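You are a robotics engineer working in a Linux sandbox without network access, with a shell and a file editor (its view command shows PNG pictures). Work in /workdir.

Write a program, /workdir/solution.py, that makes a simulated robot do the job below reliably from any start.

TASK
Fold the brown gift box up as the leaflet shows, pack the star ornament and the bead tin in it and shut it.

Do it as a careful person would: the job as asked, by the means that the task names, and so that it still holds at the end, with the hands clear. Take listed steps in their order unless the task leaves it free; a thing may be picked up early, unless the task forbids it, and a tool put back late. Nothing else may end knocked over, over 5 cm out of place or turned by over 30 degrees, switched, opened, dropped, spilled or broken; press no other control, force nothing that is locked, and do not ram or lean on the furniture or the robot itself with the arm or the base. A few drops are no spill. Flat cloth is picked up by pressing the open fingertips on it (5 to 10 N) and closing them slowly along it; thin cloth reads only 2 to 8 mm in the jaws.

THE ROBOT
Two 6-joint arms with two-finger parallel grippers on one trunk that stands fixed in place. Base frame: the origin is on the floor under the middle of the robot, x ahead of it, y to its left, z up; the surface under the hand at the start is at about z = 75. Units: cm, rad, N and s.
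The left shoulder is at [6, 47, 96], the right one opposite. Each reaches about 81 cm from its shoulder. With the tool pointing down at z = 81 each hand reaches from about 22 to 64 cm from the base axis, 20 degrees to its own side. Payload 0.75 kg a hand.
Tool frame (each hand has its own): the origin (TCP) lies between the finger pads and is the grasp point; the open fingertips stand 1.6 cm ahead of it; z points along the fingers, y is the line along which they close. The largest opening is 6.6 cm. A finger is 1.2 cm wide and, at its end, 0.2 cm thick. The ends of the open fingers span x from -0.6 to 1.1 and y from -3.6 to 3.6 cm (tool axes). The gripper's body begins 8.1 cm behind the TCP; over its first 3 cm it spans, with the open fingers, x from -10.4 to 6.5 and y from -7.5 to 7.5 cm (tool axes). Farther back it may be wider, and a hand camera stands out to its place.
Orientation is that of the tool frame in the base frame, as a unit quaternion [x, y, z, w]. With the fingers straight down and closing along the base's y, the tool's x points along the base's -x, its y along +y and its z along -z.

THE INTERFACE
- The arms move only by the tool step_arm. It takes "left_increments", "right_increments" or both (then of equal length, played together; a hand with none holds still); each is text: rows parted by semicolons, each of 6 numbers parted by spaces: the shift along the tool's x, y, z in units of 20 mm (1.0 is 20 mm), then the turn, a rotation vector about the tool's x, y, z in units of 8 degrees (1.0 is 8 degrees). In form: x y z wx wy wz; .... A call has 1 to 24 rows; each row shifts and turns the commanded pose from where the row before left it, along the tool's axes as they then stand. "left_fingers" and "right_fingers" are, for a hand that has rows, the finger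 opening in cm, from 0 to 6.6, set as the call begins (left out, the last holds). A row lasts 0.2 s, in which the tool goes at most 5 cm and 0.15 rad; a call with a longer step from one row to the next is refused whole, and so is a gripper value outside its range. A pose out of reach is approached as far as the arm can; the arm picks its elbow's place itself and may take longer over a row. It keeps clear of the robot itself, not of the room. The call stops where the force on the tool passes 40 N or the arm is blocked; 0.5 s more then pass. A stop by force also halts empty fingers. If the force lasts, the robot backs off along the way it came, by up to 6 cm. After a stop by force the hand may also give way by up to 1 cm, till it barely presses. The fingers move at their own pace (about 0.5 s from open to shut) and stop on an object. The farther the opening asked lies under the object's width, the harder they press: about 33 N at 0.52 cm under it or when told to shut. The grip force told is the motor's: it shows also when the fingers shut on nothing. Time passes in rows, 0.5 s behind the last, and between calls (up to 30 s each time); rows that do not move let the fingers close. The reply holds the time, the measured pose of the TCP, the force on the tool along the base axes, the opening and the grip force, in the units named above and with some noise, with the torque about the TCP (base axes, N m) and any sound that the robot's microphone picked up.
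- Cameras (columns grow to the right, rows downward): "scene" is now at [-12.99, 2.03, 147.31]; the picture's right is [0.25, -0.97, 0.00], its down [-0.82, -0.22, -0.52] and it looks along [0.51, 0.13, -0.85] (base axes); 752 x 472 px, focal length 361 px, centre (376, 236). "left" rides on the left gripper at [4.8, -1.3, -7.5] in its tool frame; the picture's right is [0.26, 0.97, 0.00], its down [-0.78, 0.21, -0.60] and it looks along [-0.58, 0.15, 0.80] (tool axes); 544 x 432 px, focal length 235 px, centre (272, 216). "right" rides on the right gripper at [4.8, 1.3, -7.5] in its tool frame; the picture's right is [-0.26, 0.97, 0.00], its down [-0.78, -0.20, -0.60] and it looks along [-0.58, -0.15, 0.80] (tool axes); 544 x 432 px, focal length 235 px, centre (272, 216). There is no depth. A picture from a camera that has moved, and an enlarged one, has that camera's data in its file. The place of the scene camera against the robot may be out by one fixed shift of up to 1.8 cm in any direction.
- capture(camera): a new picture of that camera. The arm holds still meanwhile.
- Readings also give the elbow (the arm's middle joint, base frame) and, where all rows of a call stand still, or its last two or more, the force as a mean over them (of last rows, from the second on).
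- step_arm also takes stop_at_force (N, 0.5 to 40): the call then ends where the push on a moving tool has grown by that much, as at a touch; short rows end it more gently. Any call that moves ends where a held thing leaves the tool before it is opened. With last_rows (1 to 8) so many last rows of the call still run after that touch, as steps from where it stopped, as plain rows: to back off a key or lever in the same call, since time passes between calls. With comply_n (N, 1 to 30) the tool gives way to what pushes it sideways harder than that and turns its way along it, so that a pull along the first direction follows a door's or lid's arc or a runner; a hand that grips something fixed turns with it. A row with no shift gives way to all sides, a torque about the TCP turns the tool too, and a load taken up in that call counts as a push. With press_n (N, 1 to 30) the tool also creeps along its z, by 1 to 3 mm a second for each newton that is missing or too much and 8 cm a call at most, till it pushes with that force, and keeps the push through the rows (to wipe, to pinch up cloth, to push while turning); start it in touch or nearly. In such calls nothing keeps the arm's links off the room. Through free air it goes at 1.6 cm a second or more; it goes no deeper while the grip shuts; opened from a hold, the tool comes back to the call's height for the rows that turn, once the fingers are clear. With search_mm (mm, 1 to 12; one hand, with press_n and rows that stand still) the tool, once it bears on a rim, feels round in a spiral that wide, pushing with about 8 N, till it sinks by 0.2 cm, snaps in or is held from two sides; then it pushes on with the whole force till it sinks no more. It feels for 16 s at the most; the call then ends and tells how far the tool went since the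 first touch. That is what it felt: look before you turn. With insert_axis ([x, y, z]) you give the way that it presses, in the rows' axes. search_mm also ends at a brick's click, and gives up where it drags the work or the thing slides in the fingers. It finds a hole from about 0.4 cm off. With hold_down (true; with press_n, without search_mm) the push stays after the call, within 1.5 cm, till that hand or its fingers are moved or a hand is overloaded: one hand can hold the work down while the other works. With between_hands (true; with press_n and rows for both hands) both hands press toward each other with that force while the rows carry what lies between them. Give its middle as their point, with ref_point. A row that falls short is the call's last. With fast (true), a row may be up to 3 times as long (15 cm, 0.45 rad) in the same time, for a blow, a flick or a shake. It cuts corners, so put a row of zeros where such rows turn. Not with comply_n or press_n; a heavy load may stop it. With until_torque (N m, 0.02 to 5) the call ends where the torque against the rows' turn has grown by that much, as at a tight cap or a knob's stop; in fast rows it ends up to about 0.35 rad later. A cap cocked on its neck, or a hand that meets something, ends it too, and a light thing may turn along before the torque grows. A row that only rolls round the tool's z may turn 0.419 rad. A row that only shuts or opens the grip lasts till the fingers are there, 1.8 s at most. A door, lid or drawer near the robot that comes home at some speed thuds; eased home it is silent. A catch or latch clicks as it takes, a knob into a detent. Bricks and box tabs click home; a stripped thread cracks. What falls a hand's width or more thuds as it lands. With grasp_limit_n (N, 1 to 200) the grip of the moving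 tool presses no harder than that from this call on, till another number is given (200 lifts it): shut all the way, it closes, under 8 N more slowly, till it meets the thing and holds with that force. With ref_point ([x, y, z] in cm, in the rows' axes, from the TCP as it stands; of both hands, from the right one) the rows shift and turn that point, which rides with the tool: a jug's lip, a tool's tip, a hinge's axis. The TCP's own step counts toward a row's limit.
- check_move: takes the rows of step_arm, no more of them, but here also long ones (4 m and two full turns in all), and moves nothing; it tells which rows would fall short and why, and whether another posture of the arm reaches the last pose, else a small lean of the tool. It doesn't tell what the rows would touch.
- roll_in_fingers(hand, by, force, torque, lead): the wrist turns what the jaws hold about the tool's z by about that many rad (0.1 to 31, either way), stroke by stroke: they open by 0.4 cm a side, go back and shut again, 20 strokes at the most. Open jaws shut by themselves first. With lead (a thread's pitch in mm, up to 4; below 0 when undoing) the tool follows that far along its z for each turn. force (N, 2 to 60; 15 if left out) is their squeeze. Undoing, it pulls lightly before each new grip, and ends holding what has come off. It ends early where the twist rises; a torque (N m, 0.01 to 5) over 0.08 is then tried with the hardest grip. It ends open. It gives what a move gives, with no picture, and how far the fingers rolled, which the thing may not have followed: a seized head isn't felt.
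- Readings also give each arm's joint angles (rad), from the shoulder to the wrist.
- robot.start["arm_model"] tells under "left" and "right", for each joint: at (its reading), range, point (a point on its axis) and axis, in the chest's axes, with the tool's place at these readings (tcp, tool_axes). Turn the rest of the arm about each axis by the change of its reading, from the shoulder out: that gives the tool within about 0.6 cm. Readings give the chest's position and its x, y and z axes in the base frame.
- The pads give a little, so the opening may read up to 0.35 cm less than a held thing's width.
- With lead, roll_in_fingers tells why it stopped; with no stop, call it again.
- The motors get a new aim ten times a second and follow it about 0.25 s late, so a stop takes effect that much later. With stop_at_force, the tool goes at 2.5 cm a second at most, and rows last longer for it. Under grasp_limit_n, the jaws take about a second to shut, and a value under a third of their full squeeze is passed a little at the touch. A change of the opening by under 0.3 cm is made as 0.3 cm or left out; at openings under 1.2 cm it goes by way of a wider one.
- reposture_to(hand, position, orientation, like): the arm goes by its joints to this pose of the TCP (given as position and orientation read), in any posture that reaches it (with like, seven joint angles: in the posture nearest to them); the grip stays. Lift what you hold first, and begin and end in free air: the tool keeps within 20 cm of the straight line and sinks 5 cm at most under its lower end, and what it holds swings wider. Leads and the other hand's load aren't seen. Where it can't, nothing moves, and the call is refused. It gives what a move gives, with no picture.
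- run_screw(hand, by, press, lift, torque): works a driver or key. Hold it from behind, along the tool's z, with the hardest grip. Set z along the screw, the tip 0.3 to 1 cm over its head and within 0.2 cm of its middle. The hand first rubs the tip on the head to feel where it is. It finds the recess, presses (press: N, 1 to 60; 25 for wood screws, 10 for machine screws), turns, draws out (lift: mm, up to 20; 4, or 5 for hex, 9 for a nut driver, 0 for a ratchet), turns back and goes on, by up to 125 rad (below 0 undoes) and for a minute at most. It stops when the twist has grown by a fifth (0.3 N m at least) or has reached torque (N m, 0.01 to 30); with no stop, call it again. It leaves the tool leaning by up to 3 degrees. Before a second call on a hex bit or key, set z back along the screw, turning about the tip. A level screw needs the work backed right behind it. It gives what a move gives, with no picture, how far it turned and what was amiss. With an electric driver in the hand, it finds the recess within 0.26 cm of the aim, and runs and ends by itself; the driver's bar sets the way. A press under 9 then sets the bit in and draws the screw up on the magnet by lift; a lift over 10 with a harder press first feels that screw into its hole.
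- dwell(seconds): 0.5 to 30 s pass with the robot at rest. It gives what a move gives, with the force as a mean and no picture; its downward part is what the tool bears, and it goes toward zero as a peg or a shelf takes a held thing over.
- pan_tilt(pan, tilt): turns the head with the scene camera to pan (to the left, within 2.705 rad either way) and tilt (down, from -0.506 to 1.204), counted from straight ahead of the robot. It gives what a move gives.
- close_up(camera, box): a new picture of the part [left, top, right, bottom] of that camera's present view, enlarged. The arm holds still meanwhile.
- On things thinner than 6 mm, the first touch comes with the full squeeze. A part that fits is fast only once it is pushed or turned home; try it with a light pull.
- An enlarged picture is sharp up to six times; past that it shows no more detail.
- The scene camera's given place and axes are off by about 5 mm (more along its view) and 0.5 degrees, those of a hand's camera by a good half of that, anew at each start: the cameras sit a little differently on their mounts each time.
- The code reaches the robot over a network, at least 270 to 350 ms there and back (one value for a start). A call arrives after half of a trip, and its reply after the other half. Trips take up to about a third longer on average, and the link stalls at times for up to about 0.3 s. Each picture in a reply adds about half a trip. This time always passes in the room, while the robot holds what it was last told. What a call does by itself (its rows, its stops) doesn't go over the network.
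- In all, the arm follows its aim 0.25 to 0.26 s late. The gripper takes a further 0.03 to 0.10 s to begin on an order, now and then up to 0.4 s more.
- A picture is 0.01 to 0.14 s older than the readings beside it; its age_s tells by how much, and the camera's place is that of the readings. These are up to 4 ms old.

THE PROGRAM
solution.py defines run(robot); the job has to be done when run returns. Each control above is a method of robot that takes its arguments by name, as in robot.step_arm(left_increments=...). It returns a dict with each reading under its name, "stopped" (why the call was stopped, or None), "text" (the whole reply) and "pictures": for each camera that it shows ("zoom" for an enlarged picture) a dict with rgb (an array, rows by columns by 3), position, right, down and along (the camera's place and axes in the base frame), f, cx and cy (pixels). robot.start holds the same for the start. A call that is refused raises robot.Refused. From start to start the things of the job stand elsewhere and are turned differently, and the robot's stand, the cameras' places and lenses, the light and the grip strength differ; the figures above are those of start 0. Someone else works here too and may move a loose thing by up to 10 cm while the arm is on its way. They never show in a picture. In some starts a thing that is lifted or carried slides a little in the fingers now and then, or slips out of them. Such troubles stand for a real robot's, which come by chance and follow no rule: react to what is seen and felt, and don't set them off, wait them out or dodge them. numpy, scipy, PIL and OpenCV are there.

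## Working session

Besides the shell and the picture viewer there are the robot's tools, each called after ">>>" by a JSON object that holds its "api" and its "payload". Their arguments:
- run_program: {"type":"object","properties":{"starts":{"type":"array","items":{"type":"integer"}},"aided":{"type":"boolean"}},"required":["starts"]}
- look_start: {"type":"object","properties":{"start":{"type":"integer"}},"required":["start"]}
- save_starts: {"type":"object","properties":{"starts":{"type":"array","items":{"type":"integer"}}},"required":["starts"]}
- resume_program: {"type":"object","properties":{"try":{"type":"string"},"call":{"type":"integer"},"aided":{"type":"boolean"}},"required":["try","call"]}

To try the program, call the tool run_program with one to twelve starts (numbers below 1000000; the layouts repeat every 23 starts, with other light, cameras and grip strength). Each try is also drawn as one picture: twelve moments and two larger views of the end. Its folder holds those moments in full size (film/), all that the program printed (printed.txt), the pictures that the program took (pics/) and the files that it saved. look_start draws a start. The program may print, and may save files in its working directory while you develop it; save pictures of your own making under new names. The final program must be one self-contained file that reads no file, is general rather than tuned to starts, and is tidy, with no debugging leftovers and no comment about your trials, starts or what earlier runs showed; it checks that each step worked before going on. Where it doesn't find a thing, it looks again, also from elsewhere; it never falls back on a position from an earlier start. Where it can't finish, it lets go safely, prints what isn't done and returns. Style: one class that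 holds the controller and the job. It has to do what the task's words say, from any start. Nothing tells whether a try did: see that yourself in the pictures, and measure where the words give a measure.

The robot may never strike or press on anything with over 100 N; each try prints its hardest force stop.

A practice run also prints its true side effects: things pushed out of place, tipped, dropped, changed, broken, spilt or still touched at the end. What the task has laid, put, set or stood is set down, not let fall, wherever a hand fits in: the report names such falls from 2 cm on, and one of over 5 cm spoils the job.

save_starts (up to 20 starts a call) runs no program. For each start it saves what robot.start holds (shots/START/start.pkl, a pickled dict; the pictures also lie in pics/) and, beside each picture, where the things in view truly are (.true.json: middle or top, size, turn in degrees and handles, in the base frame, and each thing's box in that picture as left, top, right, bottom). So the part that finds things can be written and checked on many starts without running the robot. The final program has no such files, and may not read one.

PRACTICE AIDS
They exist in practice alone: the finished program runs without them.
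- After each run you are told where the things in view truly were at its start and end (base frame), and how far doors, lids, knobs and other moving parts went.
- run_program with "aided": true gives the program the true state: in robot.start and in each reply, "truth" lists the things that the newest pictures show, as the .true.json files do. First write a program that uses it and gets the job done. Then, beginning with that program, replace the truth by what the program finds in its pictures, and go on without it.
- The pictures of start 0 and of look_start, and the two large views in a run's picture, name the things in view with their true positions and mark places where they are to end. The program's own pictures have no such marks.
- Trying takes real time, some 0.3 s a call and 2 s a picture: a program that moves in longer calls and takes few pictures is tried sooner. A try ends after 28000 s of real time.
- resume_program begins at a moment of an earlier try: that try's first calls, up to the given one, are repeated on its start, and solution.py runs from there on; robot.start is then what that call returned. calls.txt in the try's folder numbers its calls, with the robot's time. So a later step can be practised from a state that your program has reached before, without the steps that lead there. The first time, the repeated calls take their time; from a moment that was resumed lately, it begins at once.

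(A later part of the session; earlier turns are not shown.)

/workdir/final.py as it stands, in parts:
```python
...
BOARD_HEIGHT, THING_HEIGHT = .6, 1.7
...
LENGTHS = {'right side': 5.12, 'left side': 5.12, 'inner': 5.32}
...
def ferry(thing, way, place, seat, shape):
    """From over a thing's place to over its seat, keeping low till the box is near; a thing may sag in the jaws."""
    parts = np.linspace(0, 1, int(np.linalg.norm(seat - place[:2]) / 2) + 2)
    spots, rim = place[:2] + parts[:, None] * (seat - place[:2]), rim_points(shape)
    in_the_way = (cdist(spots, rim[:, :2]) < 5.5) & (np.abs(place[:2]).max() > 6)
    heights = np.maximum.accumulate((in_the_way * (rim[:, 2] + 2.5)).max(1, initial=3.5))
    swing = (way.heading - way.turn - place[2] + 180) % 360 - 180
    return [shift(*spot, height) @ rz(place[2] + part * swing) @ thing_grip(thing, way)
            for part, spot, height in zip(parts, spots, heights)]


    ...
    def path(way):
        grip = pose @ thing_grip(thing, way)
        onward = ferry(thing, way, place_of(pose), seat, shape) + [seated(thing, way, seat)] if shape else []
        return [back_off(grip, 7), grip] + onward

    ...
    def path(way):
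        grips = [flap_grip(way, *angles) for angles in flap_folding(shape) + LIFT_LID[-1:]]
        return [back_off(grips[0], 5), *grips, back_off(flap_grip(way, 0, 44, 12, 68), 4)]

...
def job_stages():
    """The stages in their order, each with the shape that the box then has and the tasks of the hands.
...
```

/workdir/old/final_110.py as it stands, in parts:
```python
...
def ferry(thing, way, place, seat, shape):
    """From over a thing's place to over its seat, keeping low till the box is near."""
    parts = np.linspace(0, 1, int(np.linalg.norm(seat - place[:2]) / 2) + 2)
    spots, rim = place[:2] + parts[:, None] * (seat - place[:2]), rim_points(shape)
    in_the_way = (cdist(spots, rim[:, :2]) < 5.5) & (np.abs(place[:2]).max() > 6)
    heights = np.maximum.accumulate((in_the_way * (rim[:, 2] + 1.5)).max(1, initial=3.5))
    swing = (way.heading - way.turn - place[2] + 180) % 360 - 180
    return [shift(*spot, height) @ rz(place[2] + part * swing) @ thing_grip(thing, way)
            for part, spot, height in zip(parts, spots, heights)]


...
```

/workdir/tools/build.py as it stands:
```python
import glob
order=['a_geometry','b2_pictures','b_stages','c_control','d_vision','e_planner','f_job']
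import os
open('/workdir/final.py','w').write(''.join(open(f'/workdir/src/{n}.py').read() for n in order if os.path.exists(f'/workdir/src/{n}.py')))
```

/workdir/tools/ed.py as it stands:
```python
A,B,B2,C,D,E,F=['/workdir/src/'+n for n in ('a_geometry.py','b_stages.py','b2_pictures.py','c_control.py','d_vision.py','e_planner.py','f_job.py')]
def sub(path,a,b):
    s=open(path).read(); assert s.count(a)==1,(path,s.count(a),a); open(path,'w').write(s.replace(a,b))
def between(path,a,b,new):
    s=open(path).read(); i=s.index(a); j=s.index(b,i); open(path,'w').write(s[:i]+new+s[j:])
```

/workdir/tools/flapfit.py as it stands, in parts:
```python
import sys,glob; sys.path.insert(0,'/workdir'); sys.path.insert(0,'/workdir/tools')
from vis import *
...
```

View /tmp/s340b.png

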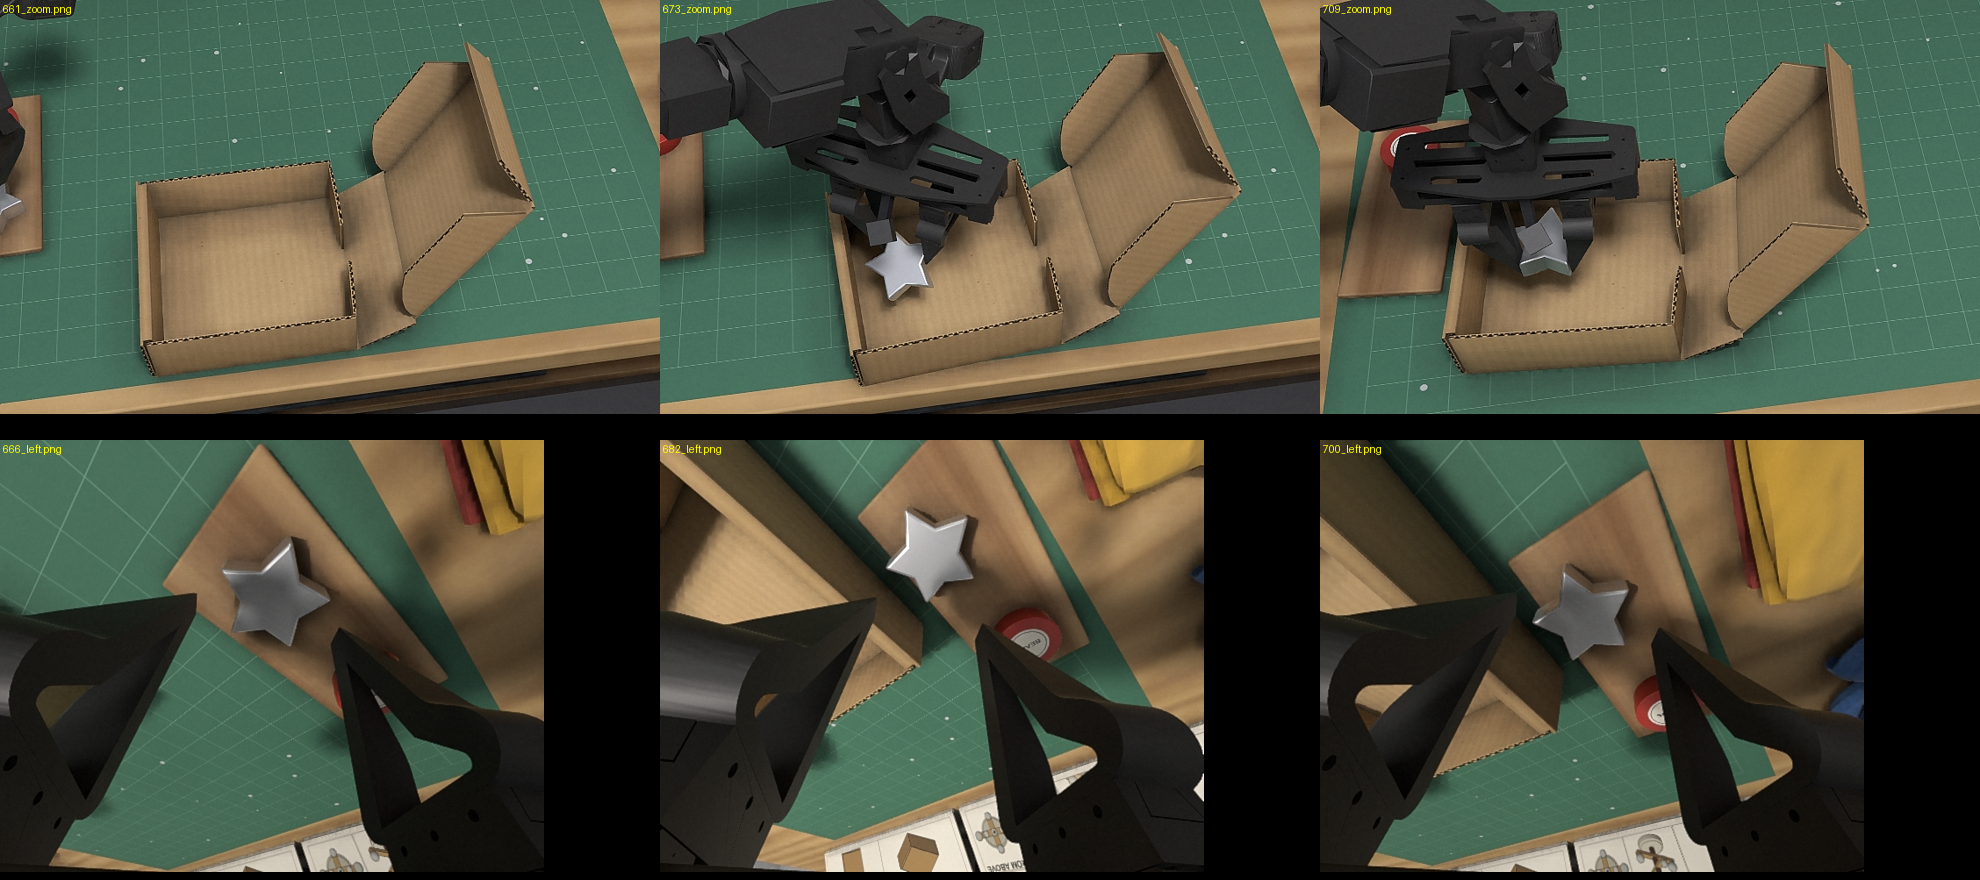

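```bash
cd /workdir; python - <<'E'
import sys; sys.path.insert(0,'/workdir/tools')
from ed import *
sub(B,"(rim[:, 2] + 2.5)).max(1, initial=3.5)","(rim[:, 2] + 4.2)).max(1, initial=3.5)")
sub(B,"keeping low till the box is near; a thing may sag in the jaws.","keeping low till the box is near; a thing may droop by its own length.")
E
python tools/build.py; diff final.py old/final_123.py; grep -n "def fetching" -A16 src/b_stages.py; grep -n "'seat'" -B2 -A4 src/b_stages.py; awk '{ if (length($0)>m) m=length($0) } END {print m}' final.py
```

```text
587c587
<     """From over a thing's place to over its seat, keeping low till the box is near; a thing may droop by its own length."""
---
>     """From over a thing's place to over its seat, keeping low till the box is near; a thing may sag in the jaws."""
591c591
<     heights = np.maximum.accumulate((in_the_way * (rim[:, 2] + 4.2)).max(1, initial=3.5))
---
>     heights = np.maximum.accumulate((in_the_way * (rim[:, 2] + 2.5)).max(1, initial=3.5))
274:def fetching(thing, pose, seat=None, shape=None):
275-    """Take a thing that lies at a pose in the box frame and, if a seat is given, set it down there."""
276-    def path(way):
277-        grip = pose @ thing_grip(thing, way)
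278-        onward = ferry(thing, way, place_of(pose), seat, shape) + [seated(thing, way, seat)] if shape else []
279-        return [back_off(grip, 7), grip] + onward
280-
281-    return task(path, plain, shape, ('base',), 5.8, room=1.5, turn=thing.turns, lean=leans(30), heading=range(0, 360, 30))
282-
283-
284-def ear_task(name, shape):
285-    return task(lambda way: [back_off(ear_grip(name, way, shape.get(name, 0), 78), 4.6)]
286-                + [ear_grip(name, way, angle) for angle in np.linspace(shape.get(name, 0), EAR_BEND, 7)]
287-                + [back_off(ear_grip(name, way, 86), 4)], plain, lean=leans(24, 6))
288-
289-
290-def wing_task(name, shape):
367-    add(('flap',), flap_task({**shape, 'flap': -9}), holding_front(), then=dict(back=39, lid=13, flap=FLAP_REST))
368-    for name, thing in THINGS.items():
369:        add(('seat', name), task(lambda way: [seated(thing, way, thing.seat, height) for height in (0, 7.5)], plain, shape,
370-                                 ('base',), 5.8, room=1.5, turn=(0,), lean=leans(30), heading=range(0, 360, 30)))
371-    add(('shut',), task(lambda way: [back_off(lid_push(way, 37, 13, 11.5, 18, gap=1.2), 2.5)] + [lid_push(way, *k) for k in SWING[1::2]], plain,
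372-                        opening=SWING_JAWS, lean=leans(40)),
373-        task(lambda way: [top_press(way), front_press(way), shift(0, 4, 7) @ front_press(way)],
144
```

```bash
cd /workdir; sed -n 1,22p src/b_stages.py; grep -n "^LENGTHS\|^CARD\|CARD," src/*.py | head -4; python - <<'E'
import sys; sys.path.insert(0,'/workdir')
from final import *
print(LENGTHS)
E
```

```text
# ---------------------------------------------------------------------------- the things to pack

BOARD_HEIGHT, THING_HEIGHT = .6, 1.7


def ring(radius, count, phase=0., height=THING_HEIGHT):
    angles = phase + np.arange(count) * 360 / count
    return np.stack([radius * cos(angles), radius * sin(angles), np.full(count, height)], -1)


def marks(on, off):
    """Points that show a thing's colour and points that do not, with their weights."""
    on, off = np.vstack(on), np.vstack(off)
    return np.vstack([on, off]), np.r_[np.full(len(on), 1 / len(on)), np.full(len(off), -1 / len(off))]


# A point of the star lies on its x axis, and the jaws take it by two notches, `middle` from its centre.
# The tin has one look with its label up and one with it down. `seat` is a thing's place in the box.
THINGS = {
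    'star ornament': Record(
src/b_stages.py:38:LENGTHS = {'right side': 5.12, 'left side': 5.12, 'inner': 5.32}
src/f_job.py:186:        card = touch(pivot(mat + CARD, 2), -jaws / 2)
{'right side': 5.12, 'left side': 5.12, 'inner': 5.32}
```

```bash
cd /workdir; python - <<'E'
import sys; sys.path.insert(0,'/workdir/tools')
from ed import *
sub(B,"BOARD_HEIGHT, THING_HEIGHT = .6, 1.7\n","BOARD_HEIGHT, THING_HEIGHT = .6, 1.7\nDROOP = 4.2  # how far a thing that has turned in the jaws may hang down\n")
sub(B,"(rim[:, 2] + 4.2)).max(1, initial=3.5)","(rim[:, 2] + DROOP)).max(1, initial=3.5)")
sub(B,"keeping low till the box is near; a thing may droop by its own length.","keeping low till the box is near.")
sub(B,"for height in (0, 7.5)]","for height in (0, 5 + DROOP)]")
E
python tools/build.py; diff final.py old/final_123.py; cp final.py solution.py; cp final.py old/final_125.py; cp -r src old/src_125; python -c "
import solution; solution.job_stages(); print('ok')"
```

```text
410d409
< DROOP = 4.2  # how far a thing that has turned in the jaws may hang down
588c587
<     """From over a thing's place to over its seat, keeping low till the box is near."""
---
>     """From over a thing's place to over its seat, keeping low till the box is near; a thing may sag in the jaws."""
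592c591
<     heights = np.maximum.accumulate((in_the_way * (rim[:, 2] + DROOP)).max(1, initial=3.5))
---
>     heights = np.maximum.accumulate((in_the_way * (rim[:, 2] + 2.5)).max(1, initial=3.5))
774c773
<         add(('seat', name), task(lambda way: [seated(thing, way, thing.seat, height) for height in (0, 5 + DROOP)], plain, shape,
---
>         add(('seat', name), task(lambda way: [seated(thing, way, thing.seat, height) for height in (0, 7.5)], plain, shape,
ok
```

>>> {"api": "run_program", "payload": {"starts": [340,297,345,346,347,348,349,350,351,352,353,354]}}

```text
start 340: the program ran to its end; ended at 1448 s after 672 calls; force stops 0; side effects: none; picture: runs/125_start340/film.png
truly, at the start (base frame, cm): brown gift box middle [44.8, -3.0, 75.1], turned 159.0 degrees; star ornament middle [44.9, 24.0, 76.4], turned -77.0 degrees; brown gift box inside top [44.8, -3.2, 75.3], turned 159.0 degrees; bead tin middle [54.2, 24.5, 76.4], turned -87.0 degrees; brown gift box right side middle [35.3, 0.6, 75.1], turned to -0.0 degrees (shut 90.0, open 0.0); brown gift box right back ear middle [31.5, -9.3, 75.1], turned to 0.0 degrees (shut 90.0, open 0.0); brown gift box back wall middle [41.0, -13.0, 75.1], turned to -0.0 degrees (shut 90.0, open 0.0); folded yellow t-shirt middle [40.0, 41.5, 78.1], turned -89.0 degrees; brown gift box right front ear middle [39.2, 10.7, 75.1], turned to -0.0 degrees (shut 90.0, open 0.0); brown gift box right lid wing middle [28.6, -19.6, 75.1], turned to 0.0 degrees (shut 90.0, open 0.0); ornament board middle [49.7, 24.3, 75.3], turned -87.0 degrees; folded red t-shirt middle [41.0, 41.9, 76.0], turned -91.0 degrees; brown gift box front wall middle [48.7, 7.0, 75.1], turned to -0.0 degrees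 (shut 90.0, open 0.0); brown gift box lid middle [37.3, -22.6, 75.1], turned to 0.0 degrees (shut 90.0, open 0.0); brown gift box left side middle [54.4, -6.7, 75.1], turned to -0.0 degrees (shut 90.0, open 0.0); brown gift box wall top middle [49.7, 9.7, 75.1], turned to -0.0 degrees (shut 90.0, open 0.0)
truly, at the end (base frame, cm): brown gift box middle [35.2, 2.5, 75.1], turned -179.0 degrees; brown gift box inside top [35.2, 2.4, 75.3], turned -179.0 degrees; folded yellow t-shirt middle [40.0, 41.5, 78.1], turned -89.0 degrees; paint dabber middle [39.0, -39.5, 78.9], turned 90.0 degrees; folded red t-shirt middle [41.0, 41.9, 76.0], turned -91.0 degrees; orange beaker middle [49.0, -41.0, 77.3], turned 90.0 degrees; ornament board middle [48.0, 23.5, 75.3], turned -87.0 degrees; brown gift box wall top middle [35.1, 10.4, 80.3], turned to 88.8 degrees (shut 90.0, open 0.0); brown gift box front wall middle [35.1, 10.7, 77.7], turned to 89.4 degrees (shut 90.0, open 0.0); brown gift box inner wall middle [35.1, 10.0, 77.7], turned to 90.4 degrees (shut 90.0, open 0.0); brown gift box lid flap middle [35.1, 9.6, 78.1], turned to 87.0 degrees (shut 90.0, open 0.0)
truly, parts that move: brown gift box right side turns from 90 (shut) to 0 (open) degrees: -0 at the start, -0 to 135.6 on the way, 89.3 at the end; brown gift box right back ear turns from 90 (shut) to 0 (open) degrees: 0 at the start, -1.6 to 147.2 on the way, 89.4 at the end; brown gift box back wall turns from 90 (shut) to 0 (open) degrees: -0 at the start, -2.6 to 90.5 on the way, 87.5 at the end; brown gift box right front ear turns from 90 (shut) to 0 (open) degrees: -0 at the start, -2.6 to 147.6 on the way, 89.6 at the end; brown gift box right lid wing turns from 90 (shut) to 0 (open) degrees: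 0 at the start, 0 to 151.4 on the way, 88.6 at the end; brown gift box front wall turns from 90 (shut) to 0 (open) degrees: -0 at the start, -1.5 to 90.6 on the way, 89.4 at the end; brown gift box lid turns from 90 (shut) to 0 (open) degrees: 0 at the start, -0.7 to 92.8 on the way, 92.7 at the end; brown gift box left side turns from 90 (shut) to 0 (open) degrees: -0 at the start, -0 to 134 on the way, 89.3 at the end
The box is folded, packed and shut.

start 297: the program ran to its end; ended at 1561 s after 730 calls; force stops 0; side effects: none; picture: runs/125_start297/film.png
truly, at the start (base frame, cm): brown gift box middle [44.9, -3.4, 75.1], turned -162.0 degrees; star ornament middle [42.8, 23.0, 76.4], turned -79.0 degrees; brown gift box inside top [45.0, -3.6, 75.3], turned -162.0 degrees; bead tin middle [52.1, 23.2, 76.4], turned -89.0 degrees; brown gift box inner wall middle [39.8, 12.2, 75.1], turned to 0.0 degrees (shut 90.0, open 0.0); ornament board middle [47.6, 23.1, 75.3], turned -89.0 degrees; brown gift box right side middle [35.2, -6.6, 75.1], turned to -0.0 degrees (shut 90.0, open 0.0); brown gift box right front ear middle [31.9, 3.7, 75.1], turned to -0.0 degrees (shut 90.0, open 0.0); brown gift box wall top middle [40.7, 9.5, 75.1], turned to -0.0 degrees (shut 90.0, open 0.0); folded yellow t-shirt middle [40.0, 41.5, 78.1], turned -89.0 degrees; brown gift box front wall middle [41.6, 6.8, 75.1], turned to -0.0 degrees (shut 90.0, open 0.0); brown gift box right back ear middle [38.5, -16.7, 75.1], turned to 0.0 degrees (shut 90.0, open 0.0); folded red t-shirt middle [41.0, 42.0, 76.0], turned -91.0 degrees; brown gift box left front ear middle [51.3, 10.0, 75.1], turned to -0.0 degrees (shut 90.0, open 0.0);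 brown gift box back wall middle [48.2, -13.6, 75.1], turned to -0.0 degrees (shut 90.0, open 0.0); brown gift box right lid wing middle [42.7, -26.5, 75.1], turned to 0.0 degrees (shut 90.0, open 0.0)
truly, at the end (base frame, cm): brown gift box middle [36.5, 3.9, 75.1], turned -164.0 degrees; brown gift box inside top [36.5, 3.7, 75.3], turned -164.0 degrees; folded yellow t-shirt middle [40.0, 41.5, 78.1], turned -89.0 degrees; paint dabber middle [39.0, -39.5, 78.9], turned 90.0 degrees; folded red t-shirt middle [41.0, 42.0, 76.0], turned -91.0 degrees; orange beaker middle [49.0, -41.0, 77.3], turned 90.0 degrees; brown gift box wall top middle [34.3, 11.4, 80.3], turned to 90.5 degrees (shut 90.0, open 0.0); ornament board middle [47.6, 23.1, 75.3], turned -89.0 degrees; brown gift box front wall middle [34.2, 11.8, 77.7], turned to 89.4 degrees (shut 90.0, open 0.0); brown gift box inner wall middle [34.4, 11.1, 77.7], turned to 88.7 degrees (shut 90.0, open 0.0); brown gift box lid flap middle [34.5, 10.6, 77.9], turned to 86.2 degrees (shut 90.0, open 0.0)
truly, parts that move: brown gift box inner wall turns from 90 (shut) to 0 (open) degrees: 0 at the start, -0.1 to 139.4 on the way, 88.7 at the end; brown gift box right side turns from 90 (shut) to 0 (open) degrees: -0 at the start, -0 to 138 on the way, 90.8 at the end; brown gift box right front ear turns from 90 (shut) to 0 (open) degrees: -0 at the start, -4.7 to 147.1 on the way, 89.6 at the end; brown gift box wall top turns from 90 (shut) to 0 (open) degrees: -0 at the start, -0.1 to 93.9 on the way, 90.5 at the end; brown gift box front wall turns from 90 (shut) to 0 (open) degrees: -0 at the start, -0.6 to 90.7 on the way, 89.4 at the end; brown gift box right back ear turns from 90 (shut) to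 0 (open) degrees: 0 at the start, -4.9 to 148.2 on the way, 89.5 at the end; brown gift box left front ear turns from 90 (shut) to 0 (open) degrees: -0 at the start, -4.1 to 147.8 on the way, 89.6 at the end; brown gift box back wall turns from 90 (shut) to 0 (open) degrees: -0 at the start, -1.7 to 90.5 on the way, 87.6 at the end
Trying to pack the bead tin: stopped in row 12 (left hand): the held thing left the tool; the commanded pose is now the measured one.
The box is folded, packed and shut.

start 345: the program ran to its end; ended at 1545 s after 702 calls; force stops 0; side effects: none; picture: runs/125_start345/film.png
truly, at the start (base frame, cm): brown gift box middle [42.7, -3.7, 75.1], turned 168.0 degrees; star ornament middle [35.1, 19.8, 76.4], turned -58.0 degrees; brown gift box inside top [42.7, -3.9, 75.3], turned 168.0 degrees; bead tin middle [43.7, 23.2, 76.4], turned -68.0 degrees; brown gift box right back ear middle [30.6, -12.1, 75.1], turned to 0.0 degrees (shut 90.0, open 0.0); brown gift box right side middle [32.7, -1.6, 75.1], turned to -0.0 degrees (shut 90.0, open 0.0); brown gift box back wall middle [40.5, -14.2, 75.1], turned to -0.0 degrees (shut 90.0, open 0.0); folded yellow t-shirt middle [40.0, 41.5, 78.1], turned -89.0 degrees; brown gift box right lid wing middle [29.4, -22.6, 75.1], turned to 0.0 degrees (shut 90.0, open 0.0); brown gift box lid middle [38.4, -24.2, 75.1], turned to 0.0 degrees (shut 90.0, open 0.0); brown gift box right front ear middle [35.0, 8.9, 75.1], turned to -0.0 degrees (shut 90.0, open 0.0); folded red t-shirt middle [41.0, 41.9, 76.0], turned -91.0 degrees; brown gift box left back ear middle [50.5, -16.3, 75.1], turned to 0.0 degrees (shut 90.0, open 0.0); brown gift box front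 wall middle [44.9, 6.8, 75.1], turned to -0.0 degrees (shut 90.0, open 0.0); brown gift box left side middle [52.7, -5.8, 75.1], turned to -0.0 degrees (shut 90.0, open 0.0); ornament board middle [39.5, 21.5, 75.3], turned -68.0 degrees
truly, at the end (base frame, cm): brown gift box middle [37.2, 3.2, 75.1], turned -164.0 degrees; brown gift box inside top [37.2, 3.1, 75.3], turned -164.0 degrees; folded yellow t-shirt middle [40.0, 41.5, 78.1], turned -89.0 degrees; paint dabber middle [39.0, -39.5, 78.9], turned 90.0 degrees; folded red t-shirt middle [41.0, 41.9, 76.0], turned -91.0 degrees; orange beaker middle [49.0, -41.0, 77.3], turned 90.0 degrees; ornament board middle [39.5, 21.6, 75.3], turned -68.0 degrees; brown gift box wall top middle [35.1, 10.8, 80.2], turned to 92.0 degrees (shut 90.0, open 0.0); brown gift box front wall middle [35.0, 11.1, 77.7], turned to 89.4 degrees (shut 90.0, open 0.0); brown gift box inner wall middle [35.2, 10.4, 77.7], turned to 87.2 degrees (shut 90.0, open 0.0); brown gift box lid flap middle [35.3, 10.0, 78.1], turned to 87.0 degrees (shut 90.0, open 0.0)
truly, parts that move: brown gift box right back ear turns from 90 (shut) to 0 (open) degrees: 0 at the start, -8 to 146.4 on the way, 89.5 at the end; brown gift box right side turns from 90 (shut) to 0 (open) degrees: -0 at the start, -0 to 140.1 on the way, 90.2 at the end; brown gift box back wall turns from 90 (shut) to 0 (open) degrees: -0 at the start, -1.4 to 90.5 on the way, 87.5 at the end; brown gift box right lid wing turns from 90 (shut) to 0 (open) degrees: 0 at the start, 0 to 153.1 on the way, 89.7 at the end; brown gift box lid turns from 90 (shut) to 0 (open) degrees: 0 at the start, -0.7 to 92.8 on the way, 92.7 at the end; brown gift box right front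 ear turns from 90 (shut) to 0 (open) degrees: -0 at the start, -7.8 to 147.8 on the way, 89.6 at the end; brown gift box left back ear turns from 90 (shut) to 0 (open) degrees: 0 at the start, -5.5 to 147.4 on the way, 89.5 at the end; brown gift box front wall turns from 90 (shut) to 0 (open) degrees: -0 at the start, -1.1 to 90.6 on the way, 89.4 at the end
The box is folded, packed and shut.

start 346: the program ran to its end; ended at 1656 s after 761 calls; force stops 0; side effects: none; picture: runs/125_start346/film.png
truly, at the start (base frame, cm): brown gift box middle [50.9, -16.5, 75.1], turned -176.0 degrees; star ornament middle [41.8, 10.1, 76.4], turned -79.0 degrees; brown gift box inside top [50.9, -16.6, 75.3], turned -176.0 degrees; bead tin middle [51.1, 10.3, 76.4], turned -89.0 degrees; ornament board middle [46.6, 10.2, 75.3], turned -89.0 degrees; folded yellow t-shirt middle [45.0, 26.5, 78.1], turned -89.0 degrees; brown gift box right front ear middle [40.0, -6.4, 75.1], turned to -0.0 degrees (shut 90.0, open 0.0); brown gift box right side middle [40.7, -17.1, 75.1], turned to -0.0 degrees (shut 90.0, open 0.0); brown gift box inner wall middle [49.8, 0.0, 75.1], turned to 0.0 degrees (shut 90.0, open 0.0); folded red t-shirt middle [46.0, 26.9, 76.0], turned -91.0 degrees; brown gift box wall top middle [50.0, -2.9, 75.1], turned to -0.0 degrees (shut 90.0, open 0.0); brown gift box right back ear middle [41.4, -27.8, 75.1], turned to 0.0 degrees (shut 90.0, open 0.0); brown gift box front wall middle [50.2, -5.7, 75.1], turned to -0.0 degrees (shut 90.0, open 0.0); brown gift box back wall middle [51.6, -27.2, 75.1], turned to -0.0 degrees (shut 90.0, open 0.0); brown gift box right lid wing middle [43.2, -38.3, 75.1], turned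 to 0.0 degrees (shut 90.0, open 0.0); brown gift box left front ear middle [60.3, -5.0, 75.1], turned to -0.0 degrees (shut 90.0, open 0.0)
truly, at the end (base frame, cm): brown gift box middle [40.7, -5.4, 75.1], turned -179.0 degrees; brown gift box inside top [40.7, -5.6, 75.3], turned -179.0 degrees; paint dabber middle [44.0, -54.5, 78.9], turned 90.0 degrees; folded yellow t-shirt middle [45.0, 26.5, 78.1], turned -89.0 degrees; folded red t-shirt middle [46.0, 26.9, 76.0], turned -91.0 degrees; brown gift box right back ear middle [36.0, -13.3, 77.7], turned to 89.5 degrees (shut 90.0, open 0.0); brown gift box back wall middle [40.8, -13.7, 77.7], turned to 87.5 degrees (shut 90.0, open 0.0); orange beaker middle [54.0, -56.0, 77.3], turned 90.0 degrees
truly, parts that move: brown gift box right front ear turns from 90 (shut) to 0 (open) degrees: -0 at the start, -4.8 to 142.7 on the way, 89.6 at the end; brown gift box right side turns from 90 (shut) to 0 (open) degrees: -0 at the start, -0 to 138.1 on the way, 90.4 at the end; brown gift box inner wall turns from 90 (shut) to 0 (open) degrees: 0 at the start, -1.4 to 127.9 on the way, 85.7 at the end; brown gift box wall top turns from 90 (shut) to 0 (open) degrees: -0 at the start, -0.3 to 94.7 on the way, 93.5 at the end; brown gift box right back ear turns from 90 (shut) to 0 (open) degrees: 0 at the start, -4.9 to 147.7 on the way, 89.5 at the end; brown gift box front wall turns from 90 (shut) to 0 (open) degrees: -0 at the start, -2.2 to 90.6 on the way, 89.5 at the end; brown gift box back wall turns from 90 (shut) to 0 (open) degrees: -0 at the start, -1.8 to 90.5 on the way, 87.5 at the end; brown gift box right lid wing turns from 90 (shut) to 0 (open) degrees: 0 at the start, 0 to 152.9 on the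 way, 90.8 at the end
The box is folded, packed and shut.

start 347: the program ran to its end; ended at 1670 s after 743 calls; force stops 0; side effects: none; picture: runs/125_start347/film.png
truly, at the start (base frame, cm): brown gift box middle [44.9, -12.9, 75.1], turned -170.0 degrees; star ornament middle [35.8, 12.6, 76.4], turned -78.0 degrees; brown gift box inside top [45.0, -13.1, 75.3], turned -170.0 degrees; bead tin middle [45.1, 12.9, 76.4], turned -88.0 degrees; ornament board middle [40.6, 12.8, 75.3], turned -88.0 degrees; brown gift box right side middle [34.8, -14.6, 75.1], turned to -0.0 degrees (shut 90.0, open 0.0); brown gift box right back ear middle [36.6, -25.1, 75.1], turned to 0.0 degrees (shut 90.0, open 0.0); brown gift box inner wall middle [42.2, 3.4, 75.1], turned to 0.0 degrees (shut 90.0, open 0.0); folded yellow t-shirt middle [40.0, 31.5, 78.1], turned -89.0 degrees; brown gift box wall top middle [42.7, 0.5, 75.1], turned to -0.0 degrees (shut 90.0, open 0.0); brown gift box right front ear middle [33.1, -4.0, 75.1], turned to -0.0 degrees (shut 90.0, open 0.0); brown gift box front wall middle [43.1, -2.3, 75.1], turned to -0.0 degrees (shut 90.0, open 0.0); folded red t-shirt middle [41.0, 32.0, 76.0], turned -91.0 degrees; brown gift box back wall middle [46.7, -23.5, 75.1], turned to -0.0 degrees (shut 90.0, open 0.0); brown gift box right lid wing middle [39.4, -35.4, 75.1], turned to 0.0 degrees (shut 90.0, open 0.0); brown gift box left front ear middle [53.2, -0.6, 75.1], turned to -0.0 degrees (shut 90.0, open 0.0)
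truly, at the end (base frame, cm): brown gift box middle [38.5, -5.1, 75.1], turned -171.0 degrees; brown gift box inside top [38.5, -5.3, 75.3], turned -171.0 degrees; paint dabber middle [39.0, -49.5, 78.9], turned 90.0 degrees; folded yellow t-shirt middle [40.0, 31.5, 78.1], turned -89.0 degrees; folded red t-shirt middle [41.0, 32.0, 76.0], turned -91.0 degrees; orange beaker middle [49.0, -51.0, 77.3], turned 90.0 degrees; brown gift box right back ear middle [35.0, -13.6, 77.7], turned to 89.5 degrees (shut 90.0, open 0.0); brown gift box back wall middle [39.8, -13.3, 77.7], turned to 87.6 degrees (shut 90.0, open 0.0); ornament board middle [40.6, 12.8, 75.3], turned -88.0 degrees; brown gift box right lid wing middle [31.4, -6.7, 78.1], turned to 88.8 degrees (shut 90.0, open 0.0); brown gift box right side middle [31.0, -6.3, 77.7], turned to 90.5 degrees (shut 90.0, open 0.0)
truly, parts that move: brown gift box right side turns from 90 (shut) to 0 (open) degrees: -0 at the start, -0 to 137.1 on the way, 90.5 at the end; brown gift box right back ear turns from 90 (shut) to 0 (open) degrees: 0 at the start, -3.5 to 148.1 on the way, 89.5 at the end; brown gift box inner wall turns from 90 (shut) to 0 (open) degrees: 0 at the start, 0 to 133.4 on the way, 86 at the end; brown gift box wall top turns from 90 (shut) to 0 (open) degrees: -0 at the start, -0.1 to 94.9 on the way, 93.2 at the end; brown gift box right front ear turns from 90 (shut) to 0 (open) degrees: -0 at the start, -3.3 to 140.8 on the way, 89.6 at the end; brown gift box front wall turns from 90 (shut) to 0 (open) degrees: -0 at the start, -2 to 90.6 on the way, 89.5 at the end; brown gift box back wall turns from 90 (shut) to 0 (open) degrees: -0 at the start, -2.9 to 90.5 on the way, 87.6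 at the end; brown gift box right lid wing turns from 90 (shut) to 0 (open) degrees: 0 at the start, 0 to 151.4 on the way, 88.8 at the end
The box is folded, packed and shut.

start 348: the program ran to its end; ended at 1583 s after 712 calls; force stops 0; side effects: none; picture: runs/125_start348/film.png
truly, at the start (base frame, cm): brown gift box middle [41.7, -22.1, 75.1], turned -147.0 degrees; star ornament middle [38.1, 6.4, 76.4], turned -69.0 degrees; brown gift box inside top [41.8, -22.3, 75.3], turned -147.0 degrees; bead tin middle [47.2, 8.3, 76.4], turned -79.0 degrees; brown gift box right back ear middle [39.1, -36.6, 75.1], turned to 0.0 degrees (shut 90.0, open 0.0); brown gift box right side middle [33.2, -27.7, 75.1], turned to -0.0 degrees (shut 90.0, open 0.0); brown gift box back wall middle [47.6, -31.1, 75.1], turned to -0.0 degrees (shut 90.0, open 0.0); brown gift box right lid wing middle [45.8, -44.9, 75.1], turned to 0.0 degrees (shut 90.0, open 0.0); brown gift box right front ear middle [27.3, -18.7, 75.1], turned to -0.0 degrees (shut 90.0, open 0.0); brown gift box lid middle [53.2, -39.6, 75.1], turned to 0.0 degrees (shut 90.0, open 0.0); paint dabber middle [39.0, -54.5, 78.9], turned 90.0 degrees; brown gift box front wall middle [35.9, -13.1, 75.1], turned to -0.0 degrees (shut 90.0, open 0.0); brown gift box left back ear middle [56.1, -25.4, 75.1], turned to 0.0 degrees (shut 90.0, open 0.0); brown gift box left side middle [50.3, -16.5, 75.1], turned to -0.0 degrees (shut 90.0, open 0.0); brown gift box wall top middle [34.3, -10.7, 75.1], turned to -0.0 degrees (shut 90.0, open 0.0); brown gift box inner wall middle [32.7, -8.3, 75.1], turned to 0.0 degrees (shut 90.0, open 0.0)
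truly, at the end (base frame, cm): brown gift box middle [36.8, -8.5, 75.1], turned -172.0 degrees; brown gift box inside top [36.8, -8.7, 75.3], turned -172.0 degrees; paint dabber middle [39.0, -54.5, 78.9], turned 90.0 degrees; folded yellow t-shirt middle [40.0, 26.5, 78.1], turned -89.0 degrees; folded red t-shirt middle [41.0, 26.9, 76.0], turned -91.0 degrees; brown gift box right back ear middle [33.2, -17.0, 77.7], turned to 89.5 degrees (shut 90.0, open 0.0); orange beaker middle [49.0, -56.0, 77.3], turned 90.0 degrees; brown gift box back wall middle [38.0, -16.6, 77.7], turned to 88.3 degrees (shut 90.0, open 0.0); brown gift box right lid wing middle [29.7, -9.9, 78.2], turned to 88.7 degrees (shut 90.0, open 0.0); brown gift box right side middle [29.2, -9.6, 77.7], turned to 89.3 degrees (shut 90.0, open 0.0); brown gift box lid middle [36.9, -9.1, 80.2], turned to 91.9 degrees (shut 90.0, open 0.0)
truly, parts that move: brown gift box right back ear turns from 90 (shut) to 0 (open) degrees: 0 at the start, -0.3 to 149.4 on the way, 89.5 at the end; brown gift box right side turns from 90 (shut) to 0 (open) degrees: -0 at the start, -0 to 134.1 on the way, 89.3 at the end; brown gift box back wall turns from 90 (shut) to 0 (open) degrees: -0 at the start, -1.4 to 90.5 on the way, 88.3 at the end; brown gift box right lid wing turns from 90 (shut) to 0 (open) degrees: 0 at the start, 0 to 151.5 on the way, 88.7 at the end; brown gift box right front ear turns from 90 (shut) to 0 (open) degrees: -0 at the start, -0.2 to 143.7 on the way, 89.6 at the end; brown gift box lid turns from 90 (shut) to 0 (open) degrees: 0 at the start, -0.6 to 91.9 on the way, 91.9 at the end; brown gift box front wall turns from 90 (shut) to 0 (open) degrees: -0 at the start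, -1.9 to 90.7 on the way, 89.4 at the end; brown gift box left back ear turns from 90 (shut) to 0 (open) degrees: 0 at the start, -3.5 to 148.4 on the way, 89.5 at the end
The box is folded, packed and shut.

start 349: the program ran to its end; ended at 1412 s after 644 calls; force stops 0; side effects: none; picture: runs/125_start349/film.png
truly, at the start (base frame, cm): brown gift box middle [43.4, -6.1, 75.1], turned 166.0 degrees; star ornament middle [37.6, 19.4, 76.4], turned -81.0 degrees; brown gift box inside top [43.4, -6.3, 75.3], turned 166.0 degrees; bead tin middle [46.8, 19.3, 76.4], turned -91.0 degrees; brown gift box right side middle [33.5, -3.7, 75.1], turned to -0.0 degrees (shut 90.0, open 0.0); brown gift box right back ear middle [30.9, -14.0, 75.1], turned to 0.0 degrees (shut 90.0, open 0.0); ornament board middle [42.3, 19.3, 75.3], turned -91.0 degrees; brown gift box back wall middle [40.8, -16.5, 75.1], turned to -0.0 degrees (shut 90.0, open 0.0); brown gift box right front ear middle [36.1, 6.8, 75.1], turned to -0.0 degrees (shut 90.0, open 0.0); folded yellow t-shirt middle [40.0, 36.5, 78.1], turned -89.0 degrees; brown gift box front wall middle [46.0, 4.3, 75.1], turned to -0.0 degrees (shut 90.0, open 0.0); brown gift box inner wall middle [47.4, 9.8, 75.1], turned to 0.0 degrees (shut 90.0, open 0.0); brown gift box wall top middle [46.7, 7.1, 75.1], turned to -0.0 degrees (shut 90.0, open 0.0); brown gift box right lid wing middle [29.4, -24.5, 75.1], turned to 0.0 degrees (shut 90.0, open 0.0); brown gift box left side middle [53.3, -8.6, 75.1], turned to -0.0 degrees (shut 90.0, open 0.0); folded red t-shirt middle [41.0, 36.9, 76.0], turned -91.0 degrees
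truly, at the end (base frame, cm): brown gift box middle [35.8, -1.6, 75.1], turned -173.0 degrees; brown gift box inside top [35.8, -1.8, 75.3], turned -173.0 degrees; paint dabber middle [39.0, -44.5, 78.9], turned 90.0 degrees; folded yellow t-shirt middle [40.0, 36.5, 78.1], turned -89.0 degrees; folded red t-shirt middle [41.0, 36.9, 76.0], turned -91.0 degrees; orange beaker middle [49.0, -46.0, 77.3], turned 90.0 degrees; ornament board middle [42.3, 19.3, 75.3], turned -91.0 degrees; brown gift box back wall middle [36.8, -9.8, 77.7], turned to 87.5 degrees (shut 90.0, open 0.0); brown gift box wall top middle [34.8, 6.2, 80.3], turned to 90.5 degrees (shut 90.0, open 0.0); brown gift box front wall middle [34.7, 6.5, 77.7], turned to 89.4 degrees (shut 90.0, open 0.0)
truly, parts that move: brown gift box right side turns from 90 (shut) to 0 (open) degrees: -0 at the start, -0 to 136.7 on the way, 90.5 at the end; brown gift box right back ear turns from 90 (shut) to 0 (open) degrees: 0 at the start, -3 to 147.2 on the way, 89.5 at the end; brown gift box back wall turns from 90 (shut) to 0 (open) degrees: -0 at the start, -1.9 to 90.5 on the way, 87.5 at the end; brown gift box right front ear turns from 90 (shut) to 0 (open) degrees: -0 at the start, -2.9 to 143.9 on the way, 89.6 at the end; brown gift box front wall turns from 90 (shut) to 0 (open) degrees: -0 at the start, -1.6 to 90.6 on the way, 89.4 at the end; brown gift box inner wall turns from 90 (shut) to 0 (open) degrees: 0 at the start, -0.4 to 132.3 on the way, 88.7 at the end; brown gift box wall top turns from 90 (shut) to 0 (open) degrees: -0 at the start, -0.1 to 93.9 on the way, 90.5 at the end; brown gift box right lid wing turns from 90 (shut) to 0 (open) degrees: 0 at the start, 0 to 151.8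 on the way, 89 at the end
The box is folded, packed and shut.

start 350: the program ran to its end; ended at 1530 s after 700 calls; force stops 0; side effects: none; picture: runs/125_start350/film.png
truly, at the start (base frame, cm): brown gift box middle [45.4, -0.1, 75.1], turned 172.0 degrees; star ornament middle [35.3, 29.1, 76.4], turned -75.0 degrees; brown gift box inside top [45.4, -0.2, 75.3], turned 172.0 degrees; bead tin middle [44.5, 30.0, 76.4], turned -85.0 degrees; brown gift box right side middle [35.3, 1.4, 75.1], turned to -0.0 degrees (shut 90.0, open 0.0); brown gift box right back ear middle [33.7, -9.1, 75.1], turned to 0.0 degrees (shut 90.0, open 0.0); brown gift box back wall middle [43.8, -10.7, 75.1], turned to -0.0 degrees (shut 90.0, open 0.0); folded yellow t-shirt middle [40.0, 46.5, 78.1], turned -89.0 degrees; brown gift box right front ear middle [36.9, 12.1, 75.1], turned to -0.0 degrees (shut 90.0, open 0.0); brown gift box right lid wing middle [33.2, -19.8, 75.1], turned to 0.0 degrees (shut 90.0, open 0.0); folded red t-shirt middle [41.0, 46.9, 76.0], turned -91.0 degrees; brown gift box front wall middle [47.0, 10.5, 75.1], turned to -0.0 degrees (shut 90.0, open 0.0); ornament board middle [40.0, 29.6, 75.3], turned -85.0 degrees; brown gift box lid middle [42.3, -20.8, 75.1], turned to 0.0 degrees (shut 90.0, open 0.0); brown gift box wall top middle [47.4, 13.4, 75.1], turned to -0.0 degrees (shut 90.0, open 0.0); brown gift box left side middle [55.5, -1.6, 75.1], turned to -0.0 degrees (shut 90.0, open 0.0)
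truly, at the end (base frame, cm): brown gift box middle [39.6, 7.0, 75.1], turned -173.0 degrees; brown gift box inside top [39.6, 6.8, 75.3], turned -173.0 degrees; folded yellow t-shirt middle [40.0, 46.5, 78.1], turned -89.0 degrees; paint dabber middle [39.0, -34.5, 78.9], turned 90.0 degrees; folded red t-shirt middle [41.0, 46.9, 76.0], turned -91.0 degrees; ornament board middle [40.0, 29.6, 75.3], turned -85.0 degrees; orange beaker middle [49.0, -36.0, 77.3], turned 90.0 degrees; brown gift box wall top middle [38.6, 14.8, 80.2], turned to 91.3 degrees (shut 90.0, open 0.0); brown gift box front wall middle [38.5, 15.1, 77.7], turned to 89.4 degrees (shut 90.0, open 0.0); brown gift box inner wall middle [38.6, 14.4, 77.7], turned to 87.9 degrees (shut 90.0, open 0.0); brown gift box lid flap middle [38.7, 13.9, 77.9], turned to 86.3 degrees (shut 90.0, open 0.0)
truly, parts that move: brown gift box right side turns from 90 (shut) to 0 (open) degrees: -0 at the start, -0 to 138.8 on the way, 89.6 at the end; brown gift box right back ear turns from 90 (shut) to 0 (open) degrees: 0 at the start, -6.1 to 146.4 on the way, 89.4 at the end; brown gift box back wall turns from 90 (shut) to 0 (open) degrees: -0 at the start, -1.6 to 90.5 on the way, 87.6 at the end; brown gift box right front ear turns from 90 (shut) to 0 (open) degrees: -0 at the start, -5.9 to 147.1 on the way, 89.6 at the end; brown gift box right lid wing turns from 90 (shut) to 0 (open) degrees: 0 at the start, 0 to 152.7 on the way, 88.9 at the end; brown gift box front wall turns from 90 (shut) to 0 (open) degrees: -0 at the start, -1.4 to 90.6 on the way, 89.4 at the end; brown gift box lid turns from 90 (shut) to 0 (open) degrees: 0 at the start, -0.8 to 93.4 on the way, 93.4 at the end;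 brown gift box wall top turns from 90 (shut) to 0 (open) degrees: -0 at the start, -0 to 94.9 on the way, 91.3 at the end
The box is folded, packed and shut.

start 351: the program ran to its end; ended at 1638 s after 727 calls; force stops 0; side effects: none; picture: runs/125_start351/film.png
truly, at the start (base frame, cm): brown gift box middle [48.7, -2.9, 75.1], turned -167.0 degrees; star ornament middle [44.7, 24.5, 76.4], turned -78.0 degrees; brown gift box inside top [48.7, -3.1, 75.3], turned -167.0 degrees; bead tin middle [54.0, 24.9, 76.4], turned -88.0 degrees; folded yellow t-shirt middle [45.0, 41.5, 78.1], turned -89.0 degrees; folded red t-shirt middle [46.0, 42.0, 76.0], turned -91.0 degrees; ornament board middle [49.5, 24.8, 75.3], turned -88.0 degrees; brown gift box inner wall middle [44.9, 13.1, 75.1], turned to 0.0 degrees (shut 90.0, open 0.0); brown gift box wall top middle [45.6, 10.4, 75.1], turned to -0.0 degrees (shut 90.0, open 0.0); brown gift box front wall middle [46.2, 7.6, 75.1], turned to -0.0 degrees (shut 90.0, open 0.0); brown gift box right side middle [38.7, -5.2, 75.1], turned to -0.0 degrees (shut 90.0, open 0.0); brown gift box left front ear middle [56.2, 9.9, 75.1], turned to -0.0 degrees (shut 90.0, open 0.0); brown gift box right back ear middle [41.2, -15.6, 75.1], turned to 0.0 degrees (shut 90.0, open 0.0); brown gift box right front ear middle [36.3, 5.3, 75.1], turned to -0.0 degrees (shut 90.0, open 0.0); blue t-shirt middle [70.6, 45.0, 77.8], its own corners (two of the hem, then the upper outer ends) [[68.8, 38.7, 75.2], [77.5, 41.6, 75.2], [80.2, 44.6, 75.1], [62.4, 40.6, 75.1]], the middle of its top edge [72.7, 55.0, 75.2], 20% lying open; brown gift box right lid wing middle [44.6, -25.7, 75.1],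 turned to 0.0 degrees (shut 90.0, open 0.0)
truly, at the end (base frame, cm): brown gift box middle [40.1, 6.3, 75.1], turned -180.0 degrees; brown gift box inside top [40.1, 6.1, 75.3], turned -180.0 degrees; paint dabber middle [44.0, -39.5, 78.9], turned 90.0 degrees; folded yellow t-shirt middle [45.0, 41.5, 78.1], turned -89.0 degrees; folded red t-shirt middle [46.0, 42.0, 76.0], turned -91.0 degrees; orange beaker middle [54.0, -41.0, 77.3], turned 90.0 degrees; brown gift box wall top middle [40.0, 14.1, 80.3], turned to 89.6 degrees (shut 90.0, open 0.0); brown gift box front wall middle [40.0, 14.5, 77.7], turned to 89.4 degrees (shut 90.0, open 0.0); ornament board middle [49.5, 24.8, 75.3], turned -88.0 degrees; brown gift box inner wall middle [40.0, 13.7, 77.7], turned to 89.6 degrees (shut 90.0, open 0.0); brown gift box lid flap middle [40.0, 13.3, 78.1], turned to 87.1 degrees (shut 90.0, open 0.0)
truly, parts that move: brown gift box inner wall turns from 90 (shut) to 0 (open) degrees: 0 at the start, 0 to 138.7 on the way, 89.6 at the end; brown gift box wall top turns from 90 (shut) to 0 (open) degrees: -0 at the start, -0.1 to 91.3 on the way, 89.6 at the end; brown gift box front wall turns from 90 (shut) to 0 (open) degrees: -0 at the start, -2.8 to 90.7 on the way, 89.4 at the end; brown gift box right side turns from 90 (shut) to 0 (open) degrees: -0 at the start, -0 to 136.6 on the way, 89.3 at the end; brown gift box left front ear turns from 90 (shut) to 0 (open) degrees: -0 at the start, -1.1 to 145.5 on the way, 89.6 at the end; brown gift box right back ear turns from 90 (shut) to 0 (open) degrees: 0 at the start, -2.7 to 148.3 on the way, 89.4 at the end; brown gift box right front ear turns from 90 (shut) to 0 (open) degrees: -0 at the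 start, -2.6 to 148.2 on the way, 89.6 at the end; brown gift box right lid wing turns from 90 (shut) to 0 (open) degrees: 0 at the start, 0 to 153.5 on the way, 90 at the end
The box is folded, packed and shut.

start 352: the program ran to its end; ended at 1780 s after 884 calls; force stops 0; side effects: none; picture: runs/125_start352/film.png
truly, at the start (base frame, cm): brown gift box middle [46.9, 4.2, 75.1], turned 146.0 degrees; star ornament middle [32.1, 28.1, 76.4], turned -81.0 degrees; brown gift box inside top [46.8, 4.1, 75.3], turned 146.0 degrees; bead tin middle [41.4, 28.0, 76.4], turned -91.0 degrees; brown gift box right back ear middle [32.4, 1.1, 75.1], turned to 0.0 degrees (shut 90.0, open 0.0); brown gift box back wall middle [40.9, -4.7, 75.1], turned to -0.0 degrees (shut 90.0, open 0.0); brown gift box right lid wing middle [27.4, -8.2, 75.1], turned to 0.0 degrees (shut 90.0, open 0.0); brown gift box lid middle [35.1, -13.1, 75.1], turned to 0.0 degrees (shut 90.0, open 0.0); brown gift box right side middle [38.4, 9.9, 75.1], turned to -0.0 degrees (shut 90.0, open 0.0); brown gift box left back ear middle [49.3, -10.3, 75.1], turned to 0.0 degrees (shut 90.0, open 0.0); brown gift box left lid wing middle [42.5, -18.5, 75.1], turned to 0.0 degrees (shut 90.0, open 0.0); brown gift box lid flap middle [29.7, -21.2, 75.1], turned to 0.0 degrees (shut 90.0, open 0.0); brown gift box left side middle [55.3, -1.5, 75.1], turned to -0.0 degrees (shut 90.0, open 0.0); brown gift box right front ear middle [44.5, 18.8, 75.1], turned to -0.0 degrees (shut 90.0, open 0.0); brown gift box front wall middle [52.9, 13.1, 75.1], turned to -0.0 degrees (shut 90.0, open 0.0); ornament board middle [36.9, 28.0, 75.3], turned -91.0 degrees
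truly, at the end (base frame, cm): brown gift box middle [35.5, 12.2, 75.1], turned -180.0 degrees; brown gift box inside top [35.5, 12.0, 75.3], turned -180.0 degrees; folded yellow t-shirt middle [40.0, 46.5, 78.1], turned -89.0 degrees; paint dabber middle [39.0, -34.5, 78.9], turned 90.0 degrees; folded red t-shirt middle [41.0, 46.9, 76.0], turned -91.0 degrees; brown gift box wall top middle [35.5, 20.1, 80.3], turned to 90.0 degrees (shut 90.0, open 0.0); ornament board middle [36.9, 28.0, 75.3], turned -91.0 degrees; brown gift box front wall middle [35.5, 20.4, 77.7], turned to 89.4 degrees (shut 90.0, open 0.0); brown gift box inner wall middle [35.5, 19.7, 77.7], turned to 89.2 degrees (shut 90.0, open 0.0); brown gift box lid flap middle [35.5, 19.2, 78.1], turned to 87.1 degrees (shut 90.0, open 0.0); orange beaker middle [49.0, -36.0, 77.3], turned 90.0 degrees; brown gift box right lid wing middle [28.3, 11.8, 78.3], turned to 89.4 degrees (shut 90.0, open 0.0); brown gift box right side middle [27.9, 12.2, 77.7], turned to 90.3 degrees (shut 90.0, open 0.0); brown gift box lid middle [35.5, 11.5, 80.2], turned to 92.6 degrees (shut 90.0, open 0.0); brown gift box left lid wing middle [42.7, 11.8, 78.3], turned to 88.8 degrees (shut 90.0, open 0.0); brown gift box left side middle [43.2, 12.2, 77.7], turned to 89.3 degrees (shut 90.0, open 0.0)
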